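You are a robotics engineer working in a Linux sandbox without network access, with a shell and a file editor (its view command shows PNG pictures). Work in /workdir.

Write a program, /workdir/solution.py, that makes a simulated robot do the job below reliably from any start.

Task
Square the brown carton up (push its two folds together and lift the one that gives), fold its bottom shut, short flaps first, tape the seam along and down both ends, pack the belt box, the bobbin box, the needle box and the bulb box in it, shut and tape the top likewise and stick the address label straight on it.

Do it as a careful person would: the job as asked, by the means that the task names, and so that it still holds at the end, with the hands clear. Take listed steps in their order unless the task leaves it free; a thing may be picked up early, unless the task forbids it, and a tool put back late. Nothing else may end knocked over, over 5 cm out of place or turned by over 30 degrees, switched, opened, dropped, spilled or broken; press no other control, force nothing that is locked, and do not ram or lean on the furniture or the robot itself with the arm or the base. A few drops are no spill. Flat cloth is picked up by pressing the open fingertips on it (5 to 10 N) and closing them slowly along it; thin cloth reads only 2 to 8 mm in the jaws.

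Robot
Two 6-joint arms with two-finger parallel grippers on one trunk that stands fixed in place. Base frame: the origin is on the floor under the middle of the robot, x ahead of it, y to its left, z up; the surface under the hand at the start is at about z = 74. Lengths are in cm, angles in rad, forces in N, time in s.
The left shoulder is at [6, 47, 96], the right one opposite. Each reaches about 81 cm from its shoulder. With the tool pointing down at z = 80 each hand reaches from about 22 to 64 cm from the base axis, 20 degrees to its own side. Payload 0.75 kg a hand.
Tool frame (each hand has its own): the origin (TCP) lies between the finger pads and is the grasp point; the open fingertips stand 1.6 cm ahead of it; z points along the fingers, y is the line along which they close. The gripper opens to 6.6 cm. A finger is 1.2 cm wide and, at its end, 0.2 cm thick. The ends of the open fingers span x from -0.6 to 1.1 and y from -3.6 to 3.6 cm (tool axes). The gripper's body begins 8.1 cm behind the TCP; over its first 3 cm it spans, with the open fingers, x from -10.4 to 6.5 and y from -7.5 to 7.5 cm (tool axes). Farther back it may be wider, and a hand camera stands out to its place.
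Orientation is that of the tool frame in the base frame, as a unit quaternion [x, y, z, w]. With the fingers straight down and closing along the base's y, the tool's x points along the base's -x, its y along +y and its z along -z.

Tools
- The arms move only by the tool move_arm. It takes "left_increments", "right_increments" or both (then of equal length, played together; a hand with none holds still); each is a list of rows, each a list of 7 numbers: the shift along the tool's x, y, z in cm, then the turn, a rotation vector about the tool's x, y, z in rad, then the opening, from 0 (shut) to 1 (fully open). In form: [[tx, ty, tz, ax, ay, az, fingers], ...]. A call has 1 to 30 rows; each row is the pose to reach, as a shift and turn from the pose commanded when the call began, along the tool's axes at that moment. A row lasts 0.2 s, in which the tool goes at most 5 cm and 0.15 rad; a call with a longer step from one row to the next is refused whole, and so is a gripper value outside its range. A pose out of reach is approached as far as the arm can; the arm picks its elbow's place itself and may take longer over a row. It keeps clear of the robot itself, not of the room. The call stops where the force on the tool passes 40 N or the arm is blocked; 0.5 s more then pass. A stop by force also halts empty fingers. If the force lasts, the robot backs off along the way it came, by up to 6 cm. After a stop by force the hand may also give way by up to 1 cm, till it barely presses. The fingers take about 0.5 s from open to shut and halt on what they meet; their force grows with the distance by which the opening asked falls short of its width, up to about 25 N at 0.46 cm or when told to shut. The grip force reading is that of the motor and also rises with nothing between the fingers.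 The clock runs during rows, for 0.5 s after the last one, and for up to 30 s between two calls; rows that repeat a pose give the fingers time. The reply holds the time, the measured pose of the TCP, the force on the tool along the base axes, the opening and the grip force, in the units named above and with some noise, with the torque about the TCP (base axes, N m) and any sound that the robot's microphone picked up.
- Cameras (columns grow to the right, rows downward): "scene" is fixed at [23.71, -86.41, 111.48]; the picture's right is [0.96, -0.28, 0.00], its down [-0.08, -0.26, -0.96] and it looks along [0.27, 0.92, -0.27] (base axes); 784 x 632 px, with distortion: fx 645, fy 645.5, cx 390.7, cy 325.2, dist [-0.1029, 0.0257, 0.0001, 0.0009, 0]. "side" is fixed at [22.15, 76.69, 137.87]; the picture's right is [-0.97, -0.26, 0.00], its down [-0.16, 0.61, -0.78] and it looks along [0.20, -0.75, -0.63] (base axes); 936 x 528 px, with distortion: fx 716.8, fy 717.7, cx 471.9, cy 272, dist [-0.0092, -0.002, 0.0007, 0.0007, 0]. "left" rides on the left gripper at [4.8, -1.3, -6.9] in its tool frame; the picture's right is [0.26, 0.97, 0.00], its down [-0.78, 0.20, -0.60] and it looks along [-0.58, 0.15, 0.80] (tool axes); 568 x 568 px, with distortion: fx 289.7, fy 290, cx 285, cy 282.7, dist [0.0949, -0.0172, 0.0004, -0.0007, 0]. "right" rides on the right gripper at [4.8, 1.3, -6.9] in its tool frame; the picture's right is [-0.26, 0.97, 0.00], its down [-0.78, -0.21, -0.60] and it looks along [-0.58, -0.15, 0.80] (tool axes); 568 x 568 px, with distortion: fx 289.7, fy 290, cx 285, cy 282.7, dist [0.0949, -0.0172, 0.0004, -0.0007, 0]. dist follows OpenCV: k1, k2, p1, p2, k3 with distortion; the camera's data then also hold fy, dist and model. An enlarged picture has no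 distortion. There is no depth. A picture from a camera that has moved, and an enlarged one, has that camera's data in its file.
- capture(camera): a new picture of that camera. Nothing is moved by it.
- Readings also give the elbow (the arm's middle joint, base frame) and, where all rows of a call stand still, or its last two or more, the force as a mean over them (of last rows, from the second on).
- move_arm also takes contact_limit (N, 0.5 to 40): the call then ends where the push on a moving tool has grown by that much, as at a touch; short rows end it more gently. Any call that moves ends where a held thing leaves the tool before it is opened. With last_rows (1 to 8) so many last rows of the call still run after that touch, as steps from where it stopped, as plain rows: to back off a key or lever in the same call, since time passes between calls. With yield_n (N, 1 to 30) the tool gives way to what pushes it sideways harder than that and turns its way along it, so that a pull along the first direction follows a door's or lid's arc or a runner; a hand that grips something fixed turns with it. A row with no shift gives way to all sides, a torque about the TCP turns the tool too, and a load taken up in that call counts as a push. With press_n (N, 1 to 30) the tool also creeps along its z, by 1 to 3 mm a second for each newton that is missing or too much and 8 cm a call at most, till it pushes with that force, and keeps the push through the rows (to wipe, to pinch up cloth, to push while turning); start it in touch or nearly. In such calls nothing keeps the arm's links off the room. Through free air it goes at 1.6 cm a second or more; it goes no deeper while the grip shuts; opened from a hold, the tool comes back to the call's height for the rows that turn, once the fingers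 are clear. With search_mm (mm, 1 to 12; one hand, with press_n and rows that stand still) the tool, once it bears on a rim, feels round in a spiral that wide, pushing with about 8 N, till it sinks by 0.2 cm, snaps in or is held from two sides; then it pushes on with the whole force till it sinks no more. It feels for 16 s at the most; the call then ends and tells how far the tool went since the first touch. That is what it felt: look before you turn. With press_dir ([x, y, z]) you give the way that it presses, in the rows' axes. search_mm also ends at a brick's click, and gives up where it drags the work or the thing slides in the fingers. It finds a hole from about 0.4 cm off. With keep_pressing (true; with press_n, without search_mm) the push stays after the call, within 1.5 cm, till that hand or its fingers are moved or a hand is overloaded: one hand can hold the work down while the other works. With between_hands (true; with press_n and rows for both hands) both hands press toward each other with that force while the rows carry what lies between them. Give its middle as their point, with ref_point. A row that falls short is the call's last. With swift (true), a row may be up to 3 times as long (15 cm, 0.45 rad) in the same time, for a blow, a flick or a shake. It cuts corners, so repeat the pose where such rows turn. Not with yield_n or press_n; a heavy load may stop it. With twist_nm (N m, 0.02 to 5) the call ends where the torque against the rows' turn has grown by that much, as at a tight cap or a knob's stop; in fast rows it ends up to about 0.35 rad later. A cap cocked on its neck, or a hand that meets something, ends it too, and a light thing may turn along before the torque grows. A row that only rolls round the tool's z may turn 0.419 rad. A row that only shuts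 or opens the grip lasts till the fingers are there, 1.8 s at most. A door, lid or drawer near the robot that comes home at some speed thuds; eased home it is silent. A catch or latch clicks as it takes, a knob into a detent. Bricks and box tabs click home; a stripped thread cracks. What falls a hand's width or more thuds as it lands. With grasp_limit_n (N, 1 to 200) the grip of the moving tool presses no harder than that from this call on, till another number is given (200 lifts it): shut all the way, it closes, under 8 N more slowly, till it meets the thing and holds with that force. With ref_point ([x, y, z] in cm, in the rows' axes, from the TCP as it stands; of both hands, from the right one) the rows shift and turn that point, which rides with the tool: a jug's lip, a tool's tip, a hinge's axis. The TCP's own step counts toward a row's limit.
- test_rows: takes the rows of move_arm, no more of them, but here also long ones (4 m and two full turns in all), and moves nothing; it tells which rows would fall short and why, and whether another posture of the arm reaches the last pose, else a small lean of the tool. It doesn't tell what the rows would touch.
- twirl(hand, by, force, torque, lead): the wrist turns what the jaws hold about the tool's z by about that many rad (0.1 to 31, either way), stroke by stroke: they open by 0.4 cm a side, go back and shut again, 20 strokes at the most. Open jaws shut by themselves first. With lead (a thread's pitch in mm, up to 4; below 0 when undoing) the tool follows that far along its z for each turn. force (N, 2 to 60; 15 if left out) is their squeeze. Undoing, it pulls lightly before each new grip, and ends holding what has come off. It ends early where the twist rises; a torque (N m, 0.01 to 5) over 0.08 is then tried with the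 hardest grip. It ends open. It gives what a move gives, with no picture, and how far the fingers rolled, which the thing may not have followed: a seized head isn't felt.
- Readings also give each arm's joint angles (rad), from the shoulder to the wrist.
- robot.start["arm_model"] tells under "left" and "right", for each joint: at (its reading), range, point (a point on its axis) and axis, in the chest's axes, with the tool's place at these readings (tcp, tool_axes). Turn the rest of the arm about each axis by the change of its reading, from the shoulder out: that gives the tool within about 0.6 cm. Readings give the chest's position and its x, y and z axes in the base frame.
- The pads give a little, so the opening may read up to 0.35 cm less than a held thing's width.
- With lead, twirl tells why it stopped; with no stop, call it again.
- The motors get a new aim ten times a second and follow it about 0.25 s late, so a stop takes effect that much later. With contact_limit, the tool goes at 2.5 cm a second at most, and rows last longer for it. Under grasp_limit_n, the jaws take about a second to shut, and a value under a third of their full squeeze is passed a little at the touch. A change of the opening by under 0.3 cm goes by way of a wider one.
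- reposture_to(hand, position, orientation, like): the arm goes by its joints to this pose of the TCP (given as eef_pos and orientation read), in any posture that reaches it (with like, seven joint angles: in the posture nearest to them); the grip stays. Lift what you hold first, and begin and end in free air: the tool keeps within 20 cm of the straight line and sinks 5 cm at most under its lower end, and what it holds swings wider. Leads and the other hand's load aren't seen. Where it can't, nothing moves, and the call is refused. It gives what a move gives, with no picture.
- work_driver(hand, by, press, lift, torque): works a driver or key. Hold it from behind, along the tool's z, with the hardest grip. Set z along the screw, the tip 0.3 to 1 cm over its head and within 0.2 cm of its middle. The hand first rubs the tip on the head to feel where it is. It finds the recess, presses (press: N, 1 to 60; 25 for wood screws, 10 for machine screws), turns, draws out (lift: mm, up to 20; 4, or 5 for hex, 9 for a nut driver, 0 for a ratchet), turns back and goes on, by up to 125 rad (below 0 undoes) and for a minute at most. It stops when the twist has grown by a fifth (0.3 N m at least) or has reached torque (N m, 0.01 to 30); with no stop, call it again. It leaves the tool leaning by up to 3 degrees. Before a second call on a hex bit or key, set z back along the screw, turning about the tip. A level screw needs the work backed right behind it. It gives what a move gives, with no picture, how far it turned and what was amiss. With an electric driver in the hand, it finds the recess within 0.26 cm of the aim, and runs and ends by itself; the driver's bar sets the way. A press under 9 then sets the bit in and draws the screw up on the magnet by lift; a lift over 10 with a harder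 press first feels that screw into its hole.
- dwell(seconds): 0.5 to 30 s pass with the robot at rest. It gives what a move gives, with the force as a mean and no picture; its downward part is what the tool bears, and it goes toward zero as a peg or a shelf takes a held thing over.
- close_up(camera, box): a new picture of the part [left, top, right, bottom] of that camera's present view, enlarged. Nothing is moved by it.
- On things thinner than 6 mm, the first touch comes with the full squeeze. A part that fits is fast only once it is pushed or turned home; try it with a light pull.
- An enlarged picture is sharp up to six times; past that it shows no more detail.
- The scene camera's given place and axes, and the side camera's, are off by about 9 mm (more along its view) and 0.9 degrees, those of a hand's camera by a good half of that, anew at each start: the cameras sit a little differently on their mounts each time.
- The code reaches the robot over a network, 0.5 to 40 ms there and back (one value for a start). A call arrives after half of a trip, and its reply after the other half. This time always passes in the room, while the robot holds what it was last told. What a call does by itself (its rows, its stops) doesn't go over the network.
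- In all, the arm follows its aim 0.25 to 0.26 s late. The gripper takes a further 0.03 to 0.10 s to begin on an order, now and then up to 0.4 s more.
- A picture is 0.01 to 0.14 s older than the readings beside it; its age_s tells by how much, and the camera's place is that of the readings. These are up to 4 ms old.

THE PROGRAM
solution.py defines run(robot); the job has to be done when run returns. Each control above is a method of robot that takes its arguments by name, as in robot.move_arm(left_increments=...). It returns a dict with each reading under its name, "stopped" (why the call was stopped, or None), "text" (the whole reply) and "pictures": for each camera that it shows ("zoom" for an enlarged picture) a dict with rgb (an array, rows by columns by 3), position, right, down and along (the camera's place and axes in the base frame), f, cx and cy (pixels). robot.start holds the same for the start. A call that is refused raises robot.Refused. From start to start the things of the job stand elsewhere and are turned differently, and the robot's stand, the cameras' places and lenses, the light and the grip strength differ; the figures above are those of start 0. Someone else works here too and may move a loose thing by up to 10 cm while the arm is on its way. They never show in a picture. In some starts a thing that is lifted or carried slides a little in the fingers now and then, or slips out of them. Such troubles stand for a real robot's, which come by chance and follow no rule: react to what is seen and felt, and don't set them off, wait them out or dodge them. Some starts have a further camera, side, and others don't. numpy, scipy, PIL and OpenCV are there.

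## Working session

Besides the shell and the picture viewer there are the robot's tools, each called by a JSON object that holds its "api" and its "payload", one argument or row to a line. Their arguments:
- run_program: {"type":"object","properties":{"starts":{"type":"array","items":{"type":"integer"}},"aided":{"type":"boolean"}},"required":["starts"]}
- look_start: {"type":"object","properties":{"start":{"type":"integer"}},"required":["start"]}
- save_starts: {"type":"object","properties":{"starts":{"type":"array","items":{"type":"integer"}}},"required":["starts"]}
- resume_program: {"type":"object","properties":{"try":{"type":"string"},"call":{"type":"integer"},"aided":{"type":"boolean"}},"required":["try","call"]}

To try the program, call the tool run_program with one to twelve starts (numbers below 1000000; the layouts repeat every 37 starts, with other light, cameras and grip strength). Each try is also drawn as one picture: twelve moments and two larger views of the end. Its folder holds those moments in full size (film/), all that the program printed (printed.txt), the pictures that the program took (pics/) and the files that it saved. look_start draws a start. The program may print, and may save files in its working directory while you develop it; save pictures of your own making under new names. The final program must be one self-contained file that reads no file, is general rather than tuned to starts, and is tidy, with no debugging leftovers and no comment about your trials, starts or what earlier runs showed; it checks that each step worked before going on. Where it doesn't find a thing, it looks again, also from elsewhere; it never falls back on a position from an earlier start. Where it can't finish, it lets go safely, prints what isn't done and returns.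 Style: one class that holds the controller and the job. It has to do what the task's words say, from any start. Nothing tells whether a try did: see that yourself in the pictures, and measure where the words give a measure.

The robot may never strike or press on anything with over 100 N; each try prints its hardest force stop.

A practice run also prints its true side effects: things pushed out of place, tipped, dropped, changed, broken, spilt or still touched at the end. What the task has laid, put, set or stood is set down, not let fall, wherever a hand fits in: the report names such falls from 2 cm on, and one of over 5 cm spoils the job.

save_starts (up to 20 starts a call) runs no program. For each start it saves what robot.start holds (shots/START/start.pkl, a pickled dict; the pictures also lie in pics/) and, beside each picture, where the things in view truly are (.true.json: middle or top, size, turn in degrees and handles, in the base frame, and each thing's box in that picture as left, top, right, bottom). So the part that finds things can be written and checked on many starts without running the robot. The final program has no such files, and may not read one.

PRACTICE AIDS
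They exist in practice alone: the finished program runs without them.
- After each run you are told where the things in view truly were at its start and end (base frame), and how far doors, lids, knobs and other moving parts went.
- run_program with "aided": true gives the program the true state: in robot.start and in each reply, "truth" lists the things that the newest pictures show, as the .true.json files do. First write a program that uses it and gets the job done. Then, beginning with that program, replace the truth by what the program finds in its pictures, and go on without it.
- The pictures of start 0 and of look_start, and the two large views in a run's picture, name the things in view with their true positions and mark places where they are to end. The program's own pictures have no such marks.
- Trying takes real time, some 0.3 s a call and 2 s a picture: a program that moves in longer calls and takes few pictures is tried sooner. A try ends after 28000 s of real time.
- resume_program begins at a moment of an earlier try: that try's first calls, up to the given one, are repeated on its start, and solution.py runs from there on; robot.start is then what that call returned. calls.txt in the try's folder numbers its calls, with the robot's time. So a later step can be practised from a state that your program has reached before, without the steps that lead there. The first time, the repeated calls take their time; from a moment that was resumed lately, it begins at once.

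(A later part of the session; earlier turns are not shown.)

```bash
cd /workdir; cat > summ.py <<'E'
import json,glob,pickle,sys,os
for s in range(40):
    if not os.path.exists(f'shots/{s}'): continue
    T={}
    for f in glob.glob(f'shots/{s}/pics/*.true.json'):
        for t in json.load(open(f))['things']: T[t['name']]=t
    d=pickle.load(open(f'shots/{s}/start.pkl','rb'))
    g=lambda n:(T[n]['centre'][:2],T[n]['yaw']) if n in T else None
    print(s,'side' in d['pictures'],'C',g('brown carton'),T['brown carton']['size'],'L',g('address label'),'belt',g('belt box'),'bulb',g('bulb box'), d['pictures']['scene']['position'].round(), sorted(set(n for n in T if 'carton' not in n and 'box' not in n and n not in('address label','order tray'))))
E
python3 summ.py; python3 -c "import scipy,cv2,numpy,PIL;print(scipy.__version__,cv2.__version__,numpy.__version__,PIL.__version__)"; python3 -c "import matplotlib" ; python3 -c "import mujoco"; which gcc g++
```

```text
0 True C ([46.5, 1.4], -87.0) [22.0, 10.1, 0.4] L ([67.2, -27.2], -101.0) belt ([52.2, 27.6], -84.0) bulb ([34.1, 22.1], 7.0) [ 24. -86. 111.] []
1 True C ([43.5, -1.1], -92.0) [22.0, 10.1, 0.4] L ([68.3, -31.3], -83.0) belt ([50.6, 22.9], -88.0) bulb ([32.1, 18.7], 3.0) [  4. 114. 121.] []
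2 True C ([45.4, -12.1], -90.0) [22.0, 10.1, 0.4] L ([67.3, -37.2], -77.0) belt ([51.7, 20.0], -77.0) bulb ([34.3, 12.4], 14.0) [  5. -90. 116.] []
3 True C ([49.9, 3.3], -92.0) [22.0, 10.1, 0.4] L ([71.2, -20.6], -88.0) belt ([59.5, 30.8], -90.0) bulb ([40.8, 27.3], 1.0) [ -3. 115. 122.] []
4 True C ([44.6, -8.4], -91.0) [22.0, 10.1, 0.4] L ([69.3, -35.8], -99.0) belt ([54.3, 18.9], -79.0) bulb ([36.7, 11.8], 12.0) [ -1. 109. 112.] []
5 True C ([40.1, 0.1], -79.0) [22.0, 10.1, 0.4] L ([61.9, -27.4], -90.0) belt ([49.3, 24.7], -89.0) bulb ([30.8, 20.6], 2.0) [ 22. -86. 104.] []
6 True C ([43.2, 4.2], -81.0) [22.0, 10.1, 0.4] L ([66.7, -21.8], -110.0) belt ([52.8, 33.0], -95.0) bulb ([33.9, 30.9], -4.0) [  9. -74. 119.] []
7 True C ([43.9, -7.6], -75.0) [22.0, 10.1, 0.4] L ([67.2, -35.8], -83.0) belt ([53.8, 17.5], -87.0) bulb ([35.4, 12.8], 4.0) [-21.  51. 115.] []
8 True C ([41.4, -3.0], -90.0) [22.0, 10.1, 0.4] L ([66.7, -27.9], -87.0) belt ([51.8, 25.6], -96.0) bulb ([32.9, 23.8], -5.0) [ 13. -78. 124.] []
9 True C ([44.4, -8.7], -84.0) [22.0, 10.1, 0.4] L ([65.0, -36.5], -82.0) belt ([54.9, 14.5], -88.0) bulb ([36.4, 10.2], 3.0) [ 23. -89. 125.] []
10 True C ([41.4, -8.0], -90.0) [22.0, 10.1, 0.4] L ([66.8, -30.6], -87.0) belt ([53.2, 26.0], -77.0) bulb ([35.8, 18.3], 14.0) [ 32.  83. 124.] []
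11 True C ([43.6, 0.7], -90.0) [22.0, 10.1, 0.4] L ([64.3, -25.8], -98.0) belt ([51.8, 25.0], -94.0) bulb ([32.9, 22.7], -3.0) [ 20. 121. 121.] []
12 True C ([42.7, 3.0], -92.0) [22.0, 10.1, 0.4] L ([64.3, -21.2], -85.0) belt ([51.8, 31.7], -87.0) bulb ([33.5, 27.0], 4.0) [   9. -103.  139.] []
13 True C ([39.6, 4.1], -90.0) [22.0, 10.1, 0.4] L ([64.1, -25.7], -83.0) belt ([51.9, 27.3], -89.0) bulb ([33.3, 23.3], 2.0) [  8.  81. 115.] []
14 True C ([45.7, -0.9], -88.0) [22.0, 10.1, 0.4] L ([67.2, -27.6], -80.0) belt ([53.1, 25.7], -88.0) bulb ([34.6, 21.3], 3.0) [  5. -78. 118.] []
15 True C ([46.3, -6.3], -91.0) [22.0, 10.1, 0.4] L ([65.7, -32.5], -88.0) belt ([35.9, 30.7], 85.0) bulb ([54.7, 32.9], 176.0) [  1. 112. 134.] []
16 True C ([37.7, -2.9], -90.0) [22.0, 10.1, 0.4] L ([61.8, -31.4], -81.0) belt ([49.2, 25.2], -75.0) bulb ([32.1, 16.9], 16.0) [ 13.  84. 105.] []
17 True C ([48.5, -5.5], -86.0) [22.0, 10.1, 0.4] L ([73.2, -31.2], -99.0) belt ([55.8, 23.3], -89.0) bulb ([37.2, 19.3], 2.0) [ 34.  86. 111.] []
18 True C ([40.9, 11.7], -85.0) [22.0, 10.1, 0.4] L ([58.7, -15.1], -86.0) belt ([47.6, 36.6], -84.0) bulb ([29.5, 31.0], 7.0) [ -5. 123. 120.] []
19 True C ([43.2, -9.0], -82.0) [22.0, 10.1, 0.4] L ([65.7, -36.3], -92.0) belt ([51.6, 18.6], -88.0) bulb ([33.1, 14.4], 3.0) [ 20.  75. 119.] []
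20 True C ([44.4, -8.4], -105.0) [22.0, 10.1, 0.4] L ([67.5, -35.7], -91.0) belt ([53.8, 17.8], -86.0) bulb ([35.5, 12.8], 5.0) [  5.  66. 127.] []
21 True C ([48.6, 8.5], -89.0) [22.0, 10.1, 0.4] L ([69.4, -16.5], -87.0) belt ([59.3, 37.0], -88.0) bulb ([40.8, 32.8], 3.0) [ 39.  98. 108.] []
22 True C ([47.5, -1.9], -96.0) [22.0, 10.1, 0.4] L ([69.9, -26.5], -79.0) belt ([56.7, 25.8], -91.0) bulb ([38.0, 22.3], 0.0) [  4.  78. 108.] []
23 True C ([45.7, 6.5], -80.0) [22.0, 10.1, 0.4] L ([67.5, -20.4], -98.0) belt ([50.9, 33.5], -89.0) bulb ([32.4, 29.6], 2.0) [  6. 122. 138.] []
24 True C ([43.6, -1.1], -82.0) [22.0, 10.1, 0.4] L ([64.5, -26.0], -81.0) belt ([53.3, 26.3], -90.0) bulb ([34.6, 22.7], 1.0) [ 24.  84. 119.] []
25 True C ([43.7, -5.8], -82.0) [22.0, 10.1, 0.4] L ([63.7, -30.2], -91.0) belt ([54.8, 20.5], -91.0) bulb ([36.0, 17.3], 0.0) [  10. -119.  112.] []
26 True C ([48.5, -2.5], -83.0) [22.0, 10.1, 0.4] L ([72.6, -30.1], -87.0) belt ([56.6, 21.5], -96.0) bulb ([37.6, 19.9], -5.0) [ 28.  84. 115.] []
27 True C ([37.2, -3.2], -95.0) [22.0, 10.1, 0.4] L ([58.8, -30.8], -84.0) belt ([47.8, 20.4], -86.0) bulb ([29.4, 15.6], 5.0) [ 12.  79. 106.] []
28 True C ([44.6, -0.2], -86.0) [22.0, 10.1, 0.4] L ([66.5, -26.5], -86.0) belt ([50.3, 28.4], -89.0) bulb ([31.6, 24.5], 2.0) [  5. 119. 124.] []
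29 True C ([39.2, -0.7], -82.0) [22.0, 10.1, 0.4] L ([61.0, -26.1], -102.0) belt ([49.4, 27.8], -81.0) bulb ([31.5, 21.3], 10.0) [  -9. -151.  133.] []
30 True C ([44.1, -12.6], -91.0) [22.0, 10.1, 0.4] L ([66.7, -35.4], -92.0) belt ([52.1, 17.7], -85.0) bulb ([33.9, 12.3], 6.0) [ 15.  73. 121.] []
31 True C ([48.1, 4.3], -83.0) [22.0, 10.1, 0.4] L ([72.6, -21.9], -90.0) belt ([58.5, 30.9], -87.0) bulb ([40.0, 26.3], 4.0) [ 16. -75. 116.] []
32 True C ([43.5, -1.4], -93.0) [22.0, 10.1, 0.4] L ([65.2, -25.3], -99.0) belt ([51.4, 24.6], -89.0) bulb ([32.8, 20.8], 2.0) [ 12. 118. 118.] []
33 True C ([39.4, 5.1], -99.0) [22.0, 10.1, 0.4] L ([58.8, -21.2], -85.0) belt ([47.8, 32.1], -86.0) bulb ([29.4, 27.3], 5.0) [  1.  80. 123.] []
34 True C ([43.7, -2.3], -87.0) [22.0, 10.1, 0.4] L ([66.3, -27.5], -83.0) belt ([53.5, 25.4], -97.0) bulb ([34.6, 24.0], -6.0) [ -4. 156. 128.] []
35 True C ([44.2, 6.9], -95.0) [22.0, 10.1, 0.4] L ([62.8, -19.5], -90.0) belt ([51.8, 31.5], -88.0) bulb ([33.3, 27.1], 3.0) [  5.  85. 113.] []
36 True C ([44.0, -8.9], -89.0) [22.0, 10.1, 0.4] L ([65.2, -38.1], -92.0) belt ([53.5, 17.9], -95.0) bulb ([34.6, 15.9], -4.0) [ 14. -87. 124.] []
37 True C ([46.5, 1.4], -87.0) [22.0, 10.1, 0.4] L ([67.2, -27.2], -101.0) belt ([52.2, 27.6], -84.0) bulb ([34.1, 22.1], 7.0) [ 33.  88. 117.] []
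38 True C ([43.5, -1.1], -92.0) [22.0, 10.1, 0.4] L ([68.3, -31.3], -83.0) belt ([50.6, 22.9], -88.0) bulb ([32.1, 18.7], 3.0) [ 25. -86. 127.] []
39 True C ([45.4, -12.2], -90.0) [22.0, 10.1, 0.4] L ([67.3, -37.3], -77.0) belt ([51.7, 20.0], -77.0) bulb ([34.3, 12.4], 14.0) [ -8.  99. 139.] []
1.16.1 4.12.0 2.3.5 12.3.0Traceback (most recent call last):
  File "<string>", line 1, in <module>
    import matplotlib
ModuleNotFoundError: No module named 'matplotlib'
which: no gcc in (/usr/local/sbin:/usr/local/bin:/usr/sbin:/usr/bin:/sbin:/bin)
which: no g++ in (/usr/local/sbin:/usr/local/bin:/usr/sbin:/usr/bin:/sbin:/bin)
```

```bash
cd /workdir; mkdir -p tmp; cat > mont.py <<'E'
import sys,cv2,numpy as np
def mont(files,out,cols,w=None):
    ims=[cv2.imread(f) if isinstance(f,str) else f for f in files]
    if w: ims=[cv2.resize(i,(w,int(i.shape[0]*w/i.shape[1])),interpolation=cv2.INTER_AREA) for i in ims]
    H=max(i.shape[0] for i in ims);W=max(i.shape[1] for i in ims)
    rows=(len(ims)+cols-1)//cols
    M=np.zeros((rows*H,cols*W,3),np.uint8)
    for k,i in enumerate(ims):
        M[k//cols*H:k//cols*H+i.shape[0],k%cols*W:k%cols*W+i.shape[1]]=i
    cv2.imwrite(out,M)
if __name__=='__main__':
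    mont(sys.argv[4:],sys.argv[1],int(sys.argv[2]),int(sys.argv[3]))
E
python3 mont.py tmp/m.png 3 640 shots/{1,2,3,4,5,6,7,8,9}/pics/000_scene.png
```

```text
(no output)
```

View /workdir/tmp/m.png

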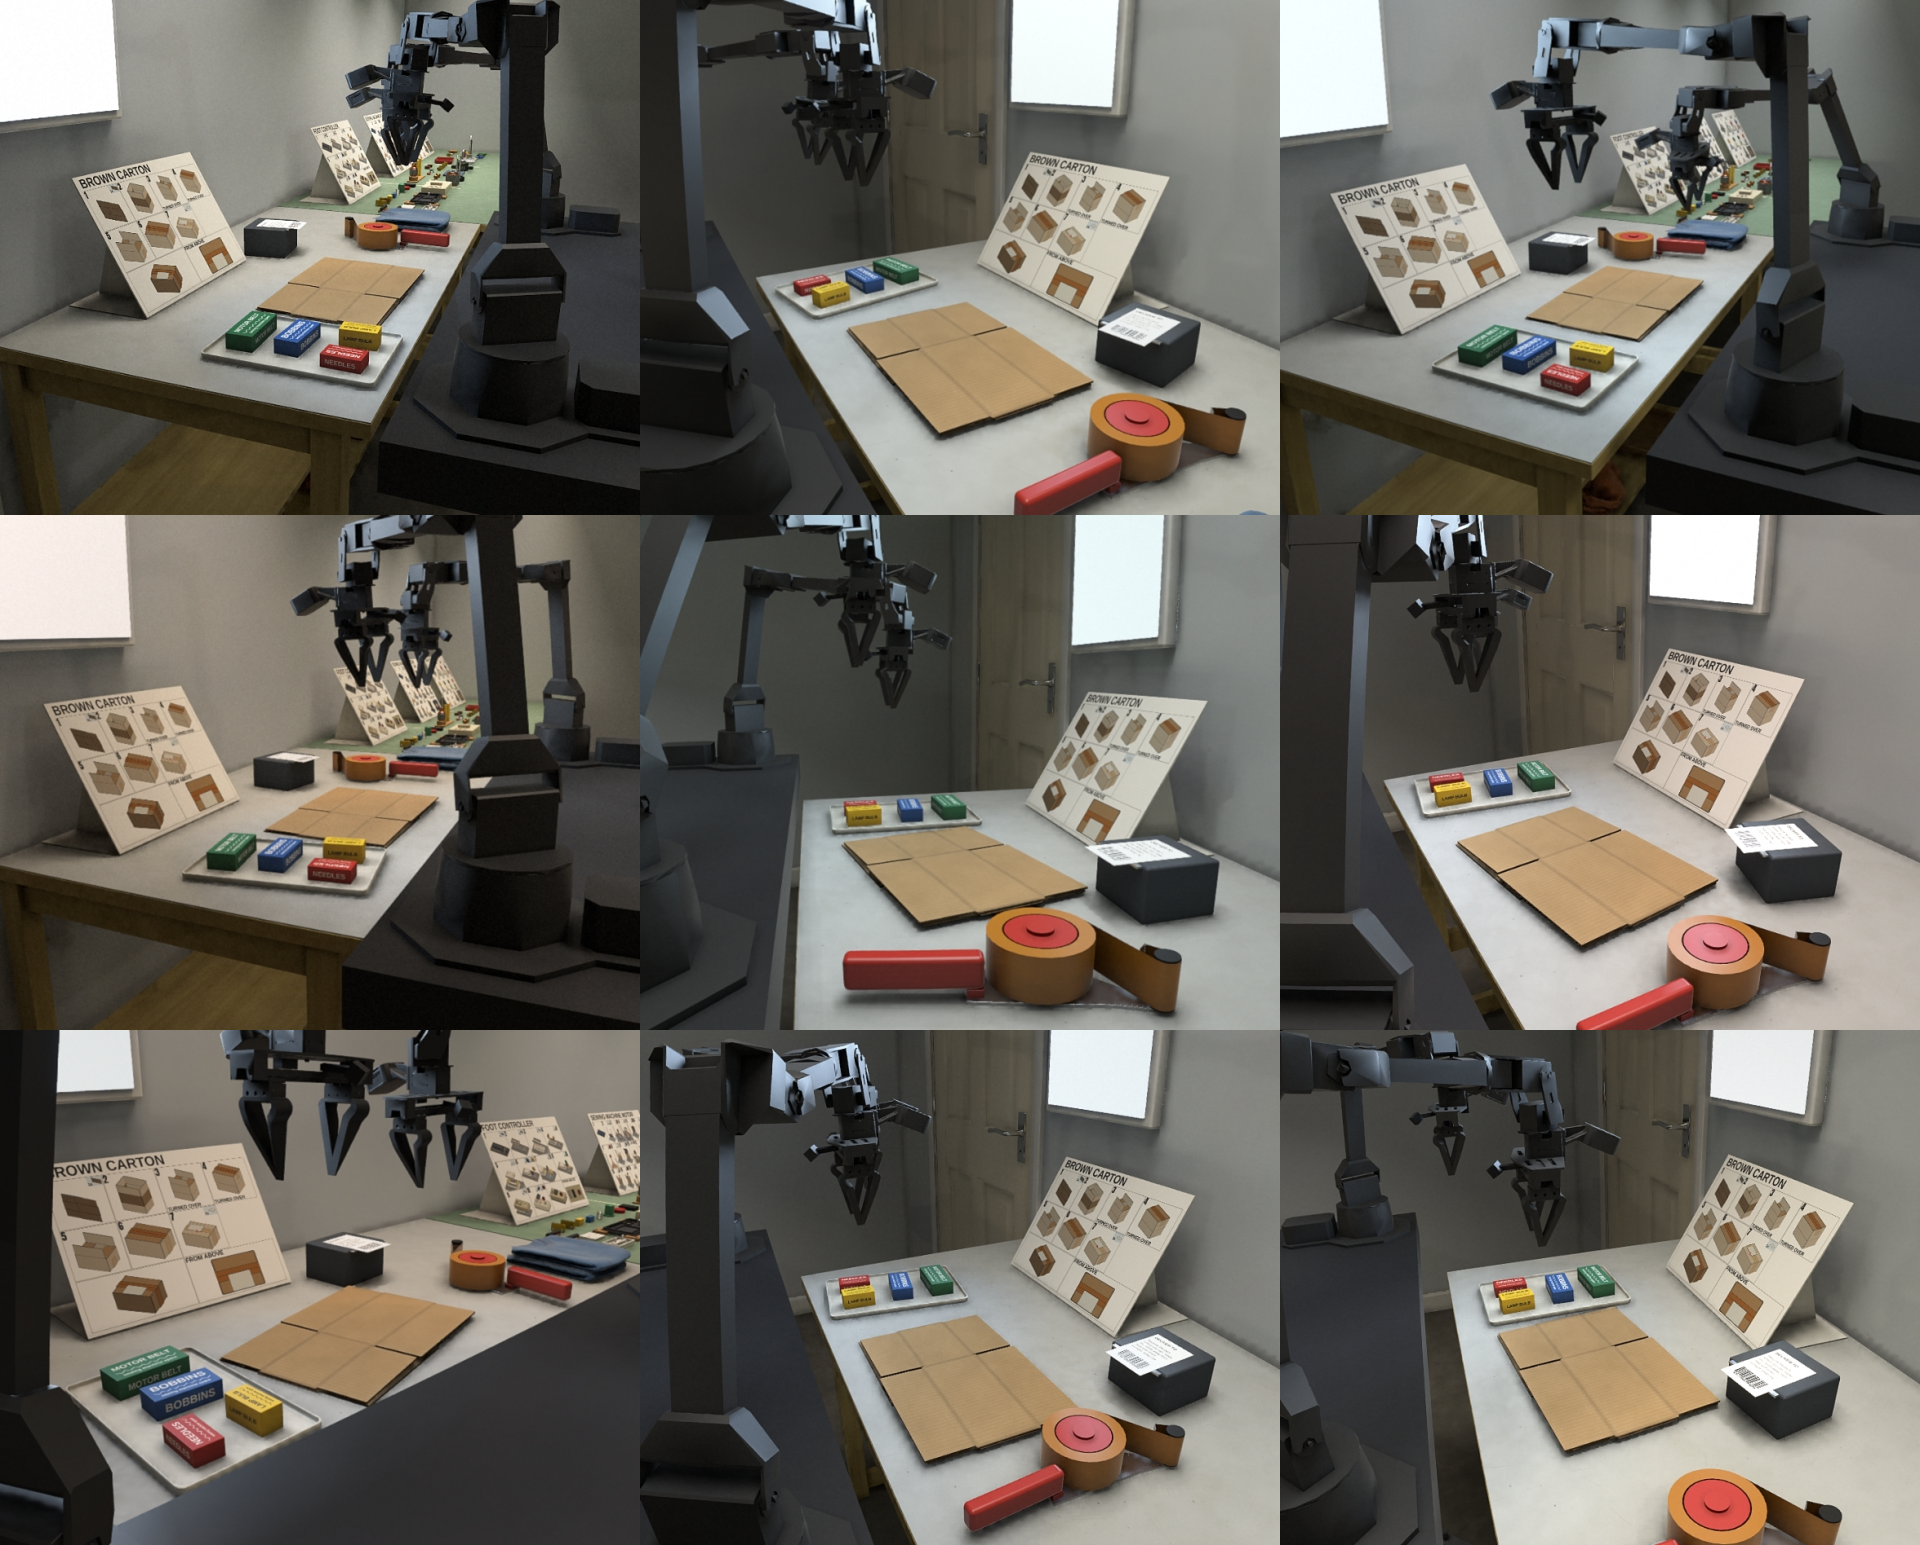

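```bash
cd /workdir; cat > solution.py <<'E'
import json
def run(robot):
    print(json.dumps(robot.start.get('truth')))
    print([m for m in dir(robot) if not m.startswith('_')])
    for box in ([450,190,700,400],[520,200,690,320],[470,250,640,370],[260,460,650,610],[500,480,650,600],[380,480,550,600],[540,380,710,500],[270,350,550,510]):
        r=robot.close_up(camera='scene',box=box)
        print(r['text'], {k:{a:(b if a!='rgb' else b.shape) for a,b in v.items()} for k,v in r['pictures'].items()})
    for box in ([0,20,310,380],[440,80,620,170],[300,80,420,170]):
        r=robot.close_up(camera='side',box=box)
    for box in ([0,100,200,340],[180,350,300,460],[330,380,568,568]):
        r=robot.close_up(camera='right',box=box)
    r=robot.close_up(camera='left',box=[0,330,290,568])
E
```

```text
(no output)
```

{"api": "run_program", "payload": {
  "starts": [0],
  "aided": true
}}

```text
start 0: the program ran to its end; ended at 1 s after 15 calls; force stops 0; side effects: none; picture: runs/003_start0/film.png
truly, at the start (base frame, cm): brown carton middle [46.5, 1.4, 74.2], turned -87.0 degrees; belt box middle [52.2, 27.6, 75.9], turned -84.0 degrees; brown carton inside top [42.0, 1.1, 81.8], turned -87.0 degrees; bobbin box middle [43.8, 26.5, 75.8], turned -89.0 degrees; needle box middle [33.5, 30.6, 75.6], turned 2.0 degrees; bulb box middle [34.1, 22.1, 76.1], turned 7.0 degrees; address label middle [67.2, -27.2, 81.5], turned -101.0 degrees; brown carton back bottom flap middle [38.5, -14.1, 75.1], turned to 0.0 degrees (shut 90.0, open 0.0); brown carton right bottom flap middle [39.0, -17.6, 74.4], turned to -0.0 degrees (shut 90.0, open 0.0); brown carton back wall middle [47.3, -13.6, 75.1], turned to 178.0 degrees (shut 90.0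, open 0.0); brown carton front bottom flap middle [37.6, 0.9, 74.2], turned to 0.0 degrees (shut 90.0, open 0.0); brown carton right wall middle [47.5, -17.1, 74.4], turned to 2.0 degrees (shut 90.0, open 0.0); brown carton left bottom flap middle [37.8, 4.4, 74.8], turned to 0.0 degrees (shut 90.0, open 0.0); order tray middle [42.3, 26.9, 74.6], turned -86.0 degrees; brown carton left wall middle [46.3, 4.9, 74.8], turned to 2.0 degrees (shut 90.0, open 0.0); brown carton back top flap middle [56.2, -13.1, 75.1], turned to 0.0 degrees (shut 90.0, open 0.0)
truly, at the end (base frame, cm): brown carton middle [46.5, 1.4, 74.2], turned -87.0 degrees; belt box middle [52.2, 27.6, 75.9], turned -84.0 degrees; brown carton inside top [42.0, 1.1, 81.8], turned -87.0 degrees; bobbin box middle [43.8, 26.5, 75.8], turned -89.0 degrees; needle box middle [33.5, 30.6, 75.6], turned 2.0 degrees; bulb box middle [34.1, 22.1, 76.1], turned 7.0 degrees; address label middle [67.2, -27.2, 81.5], turned -101.0 degrees; brown carton back bottom flap middle [38.5, -14.1, 75.1], turned to 0.0 degrees (shut 90.0, open 0.0); brown carton right bottom flap middle [39.0, -17.6, 74.4], turned to -0.0 degrees (shut 90.0, open 0.0); brown carton back wall middle [47.3, -13.6, 75.1], turned to 178.0 degrees (shut 90.0, open 0.0); brown carton front bottom flap middle [37.6, 0.9, 74.2], turned to 0.0 degrees (shut 90.0, open 0.0); brown carton right wall middle [47.5, -17.1, 74.4], turned to 2.0 degrees (shut 90.0, open 0.0); brown carton left bottom flap middle [37.8, 4.4, 74.8], turned to 0.0 degrees (shut 90.0, open 0.0); order tray middle [42.3, 26.9, 74.6], turned -86.0 degrees; brown carton left wall middle [46.3, 4.9, 74.8], turned to 2.0 degrees (shut 90.0, open 0.0); brown carton back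 top flap middle [56.2, -13.1, 75.1], turned to 0.0 degrees (shut 90.0, open 0.0)
truly, parts that move: brown carton back bottom flap turns from 90 (shut) to 0 (open) degrees: 0 at the start, 0 to 0 on the way, 0 at the end; brown carton right bottom flap turns from 90 (shut) to 0 (open) degrees: -0 at the start, -0 to -0 on the way, -0 at the end; brown carton back wall turns from 90 (shut) to 0 (open) degrees: 178 at the start, 178 to 178 on the way, 178 at the end; brown carton front bottom flap turns from 90 (shut) to 0 (open) degrees: 0 at the start, 0 to 0 on the way, 0 at the end; brown carton right wall turns from 90 (shut) to 0 (open) degrees: 2 at the start, 2 to 2 on the way, 2 at the end; brown carton left bottom flap turns from 90 (shut) to 0 (open) degrees: 0 at the start, 0 to 0 on the way, 0 at the end; brown carton left wall turns from 90 (shut) to 0 (open) degrees: 2 at the start, 2 to 2 on the way, 2 at the end; brown carton back top flap turns from 90 (shut) to 0 (open) degrees: 0 at the start, 0 to 0 on the way, 0 at the end
s; it has an f, cx and cy of its own {'zoom': {'position': array([ 23.71, -86.41, 111.48]), 'right': array([ 0.9587, -0.2845,  0.    ]), 'down': array([-0.0764, -0.2575, -0.9633]), 'along': array([ 0.2741,  0.9234, -0.2686]), 'f': 1905.2, 'cx': -164.9, 'cy': 410.0, 'age_s': 0.046, 'rgb': (636, 784, 3)}}
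4.43 times; it has an f, cx and cy of its own {'zoom': {'position': array([ 23.71, -86.41, 111.48]), 'right': array([ 0.9587, -0.2845,  0.    ]), 'down': array([-0.0764, -0.2575, -0.9633]), 'along': array([ 0.2741,  0.9234, -0.2686]), 'f': 2858.1, 'cx': -575.2, 'cy': 613.7, 'age_s': 0.086, 'rgb': (636, 784, 3)}}
4.51 times; it has an f, cx and cy of its own {'zoom': {'position': array([ 23.71, -86.41, 111.48]), 'right': array([ 0.9587, -0.2845,  0.    ]), 'down': array([-0.0764, -0.2575, -0.9633]), 'along': array([ 0.2741,  0.9234, -0.2686]), 'f': 2908.7, 'cx': -358.0, 'cy': 387.8, 'age_s': 0.069, 'rgb': (636, 784, 3)}}
1.95 times; it has an f, cx and cy of its own {'zoom': {'position': array([ 23.71, -86.41, 111.48]), 'right': array([ 0.9587, -0.2845,  0.    ]), 'down': array([-0.0764, -0.2575, -0.9633]), 'along': array([ 0.2741,  0.9234, -0.2686]), 'f': 1256.3, 'cx': 261.0, 'cy': -42.5, 'age_s': 0.109, 'rgb': (636, 784, 3)}}
4.96 times; it has an f, cx and cy of its own {'zoom': {'position': array([ 23.71, -86.41, 111.48]), 'right': array([ 0.9587, -0.2845,  0.    ]), 'down': array([-0.0764, -0.2575, -0.9633]), 'along': array([ 0.2741,  0.9234, -0.2686]), 'f': 3201.9, 'cx': -547.0, 'cy': -774.4, 'age_s': 0.093, 'rgb': (636, 784, 3)}}
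4.50 times; it has an f, cx and cy of its own {'zoom': {'position': array([ 23.71, -86.41, 111.48]), 'right': array([ 0.9587, -0.2845,  0.    ]), 'down': array([-0.0764, -0.2575, -0.9633]), 'along': array([ 0.2741,  0.9234, -0.2686]), 'f': 2905.7, 'cx': 49.5, 'cy': -665.9, 'age_s': 0.056, 'rgb': (636, 784, 3)}}
4.37 times; it has an f, cx and cy of its own {'zoom': {'position': array([ 23.71, -86.41, 111.48]), 'right': array([ 0.9587, -0.2845,  0.    ]), 'down': array([-0.0764, -0.2575, -0.9633]), 'along': array([ 0.2741,  0.9234, -0.2686]), 'f': 2821.6, 'cx': -656.7, 'cy': -196.6, 'age_s': 0.106, 'rgb': (636, 784, 3)}}
2.76 times; it has an f, cx and cy of its own {'zoom': {'position': array([ 23.71, -86.41, 111.48]), 'right': array([ 0.9587, -0.2845,  0.    ]), 'down': array([-0.0764, -0.2575, -0.9633]), 'along': array([ 0.2741,  0.9234, -0.2686]), 'f': 1782.2, 'cx': 337.8, 'cy': 25.0, 'age_s': 0.09, 'rgb': (636, 784, 3)}}
```

```bash
cd /workdir; ls -R runs/003_start0 | head -80; head -c 5000 runs/003_start0/printed.txt; cat runs/003_start0/calls.txt | head
```

```text
runs/003_start0:
calls.txt
film
film.png
pics
printed.txt
solution.py

runs/003_start0/film:
00_0s.png
01_0s.png
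02_0s.png
03_0s.png
04_0s.png
05_0s.png
06_1s.png
07_1s.png
08_1s.png
09_1s.png
10_1s.png
11_1s.png

runs/003_start0/pics:
000_left.json
000_left.png
000_right.json
000_right.png
000_scene.json
000_scene.png
000_side.json
000_side.png
001_zoom.json
001_zoom.png
002_zoom.json
002_zoom.png
003_zoom.json
003_zoom.png
004_zoom.json
004_zoom.png
005_zoom.json
005_zoom.png
006_zoom.json
006_zoom.png
007_zoom.json
007_zoom.png
008_zoom.json
008_zoom.png
009_zoom.json
009_zoom.png
010_zoom.json
010_zoom.png
011_zoom.json
011_zoom.png
012_zoom.json
012_zoom.png
013_zoom.json
013_zoom.png
014_zoom.json
014_zoom.png
015_zoom.json
015_zoom.png
[{"name": "brown carton", "centre": [46.5, 1.4, 74.2], "size": [22.0, 10.1, 0.4], "yaw": -87.0, "tilt": 0, "foot_top_z": [74.0, 74.3]}, {"name": "belt box", "centre": [52.2, 27.6, 75.9], "size": [11.0, 5.0, 3.0], "yaw": -84.0, "tilt": 0, "foot_top_z": [74.4, 77.4]}, {"name": "brown carton inside", "top": [42.0, 1.1, 81.8], "size": [20.8, 13.8], "yaw": -87.0}, {"name": "bobbin box", "centre": [43.8, 26.5, 75.8], "size": [9.5, 4.5, 2.8], "yaw": -89.0, "tilt": 0, "foot_top_z": [74.4, 77.2]}, {"name": "needle box", "centre": [33.5, 30.6, 75.6], "size": [7.0, 4.0, 2.4], "yaw": 2.0, "tilt": 0, "foot_top_z": [74.4, 76.8]}, {"name": "bulb box", "centre": [34.1, 22.1, 76.1], "size": [6.8, 3.4, 3.4], "yaw": 7.0, "tilt": 0, "foot_top_z": [74.4, 77.8]}, {"name": "address label", "centre": [67.2, -27.2, 81.5], "size": [7.6, 11.4, 0.0], "yaw": -101.0, "tilt": 0, "foot_top_z": [81.4, 81.6]}, {"name": "brown carton back bottom flap", "centre": [38.5, -14.1, 75.1], "handles": [[35.7, -17.8, 75.1]], "moves": "turns", "axis": [0.06, -1.0, 0.0], "pivot": [42.3, -13.9, 75.1], "now": 0.0, "shut_open": [90.0, 0.0]}, {"name": "brown carton right bottom flap", "centre":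 [39.0, -17.6, 74.4], "handles": [[35.9, -15.4, 74.4]], "moves": "turns", "axis": [-0.06, 1.0, -0.03], "pivot": [42.9, -17.4, 74.4], "now": -0.0, "shut_open": [90.0, 0.0]}, {"name": "brown carton back wall", "centre": [47.3, -13.6, 75.1], "moves": "turns", "axis": [-1.0, -0.06, 0.0], "pivot": [47.9, -24.6, 74.9], "now": 178.0, "shut_open": [90.0, 0.0]}, {"name": "brown carton front bottom flap", "centre": [37.6, 0.9, 74.2], "handles": [[34.4, 4.2, 74.2]], "moves": "turns", "axis": [-0.06, 1.0, 0.0], "pivot": [41.4, 1.1, 74.2], "now": 0.0, "shut_open": [90.0, 0.0]}, {"name": "brown carton right wall", "centre": [47.5, -17.1, 74.4], "moves": "turns", "axis": [-1.0, -0.06, 0.0], "pivot": [47.1, -9.6, 74.3], "now": 2.0, "shut_open": [90.0, 0.0]}, {"name": "brown carton left bottom flap", "centre": [37.8, 4.4, 74.8], "handles": [[35.0, 1.8, 74.9]], "moves": "turns", "axis": [0.06, -1.0, 0.03], "pivot": [41.6, 4.6, 74.8], "now": 0.0, "shut_open": [90.0, 0.0]}, {"name": "order tray", "centre": [42.3, 26.9, 74.6], "size": [20.0, 30.0, 1.2], "yaw": -86.0, "tilt": 0, "foot_top_z": [74.0, 75.2]}, {"name": "brown carton left wall", "centre": [46.3, 4.9, 74.8], "moves": "turns", "axis": [-1.0, -0.06, 0.0], "pivot": [46.7, -2.6, 74.9], "now": 2.0, "shut_open": [90.0, 0.0]}, {"name": "brown carton back top flap", "centre": [56.2, -13.1, 75.1], "handles": [[59.2, -12.9, 75.1]], "moves": "turns", "axis": [-0.06, 1.0, 0.0], "pivot": [52.4, -13.3, 75.1], "now": 0.0, "shut_open": [90.0, 0.0]}]
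['Refused', 'start']
2.95 times; it has an f, cx and cy of its own {'zoom': {'position': array([ 23.71, -86.41, 111.48]), 'right': array([ 0.9587, -0.2845,  0.    ]), 'down': array([-0.0764, -0.2575, -0.9633]), 'along': array([ 0.2741,  0.9234, -0.2686]), 'f': 1905.2, 'cx': -164.9, 'cy': 410.0, 'age_s': 0.046, 'rgb': (636, 784, 3)}}
4.43 times; it has an f, cx and cy of its own {'zoom': {'position': array([ 23.71, -86.41, 111.48]), 'right': array([ 0.9587, -0.2845,  0.    ]), 'down': array([-0.0764, -0.2575, -0.9633]), 'along': array([ 0.2741,  0.9234, -0.2686]), 'f': 2858.1, 'cx': -575.2, 'cy': 613.7, 'age_s': 0.086, 'rgb': (636, 784, 3)}}
4.51 times; it has an f, cx and cy of its own {'zoom': {'position': array([ 23.71, -86.41, 111.48]), 'right': array([ 0.9587, -0.2845,  0.    ]), 'down': array([-0.0764, -0.2575, -0.9633]), 'along': array([ 0.2741,  0.9234, -0.2686]), 'f': 2908.7, 'cx': -358.0, 'cy': 387.8, 'age_s': 0.069, 'rgb': (636, 784, 3)}}
1.95 times; it has an f, cx and cy of its own {'zoom': {'position': array([ 23.71, -86.41, 111.48]), 'right': array([ 0.9587, -0.2845,  0.    ]), 'down': array([-0.0764, -0.2575, -0.9633]), 'along': array([ 0.2741,  0.9234, -0.2686]), 'f': 1256.3, 'cx': 261.0, 'cy': -42.5, 'age_s': 0.109, 'rgb': (636, 784, 3)}}
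4.96 times; it has an f, cx and cy of its own {'zoom': {'position': array([ 23.71, -86.41, 111.48]), 'right': array([ 0.9587, -0.2845,  0.    ]), 'down': array([-0.0764, -0.2575, -0.9633]), 'along': array([ 0.2741,  0.9234, -0.2686]), 'f': 3201.9, 'cx': -547.0, 'cy': -774.4, 'age_s': 0.093, 'rgb': (636, 784, 3)}}
4.50 times; it has an f, cx and cy of its own {'zoom': {'position': array([ 23.71, -86.41, 111.48]), 'right': array([ 0.9587, -0.2845,  0.    ]), 'down': array([-0.0764, -0.2575, -0.9633]), 'along': array([ 0.2741,  0.9234, -0.2686]), 'f': 2905.7, 'cx': 49.5, 'cy': -665.9, 'age_s': 0.056, 'rgb': (636, 784, 3)}}
4.37 times; it has an f, cx and cy of its own {'zoom': {'position': array([ 23.71, -86.41, 111.48]), 'right': array([ 0.9587, -0.2845,  0.    ]), 'down': array([-0.0764, -0.2575, -0.9633]), 'along': array([ 0.2741,  0.9234, -0.2686]), 'f': 2821.6, 'cx': -656.7, 'cy': -196.6, 'age_s': 0.106, 'rgb': (636, 784, 3)}}
2.76 times; it has an f, cx and cy of its own {'zoom': {'position': array([ 23.71, -86.41, 111.48]), 'right': array([ 01 0.1 s close_up
2 0.1 s close_up
3 0.2 s close_up
4 0.2 s close_up
5 0.2 s close_up
6 0.3 s close_up
7 0.3 s close_up
8 0.4 s close_up
9 0.4 s close_up
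10 0.5 s close_up
```

```bash
cd /workdir; P=runs/003_start0/pics; python3 mont.py tmp/m.png 2 900 $P/00{1,2,3,9}_zoom.png $P/01{4,5}_zoom.png;  python3 mont.py tmp/m2.png 2 900 $P/00{4,5,6,7}_zoom.png $P/01{0,2}_zoom.png
```

```text
(no output)
```

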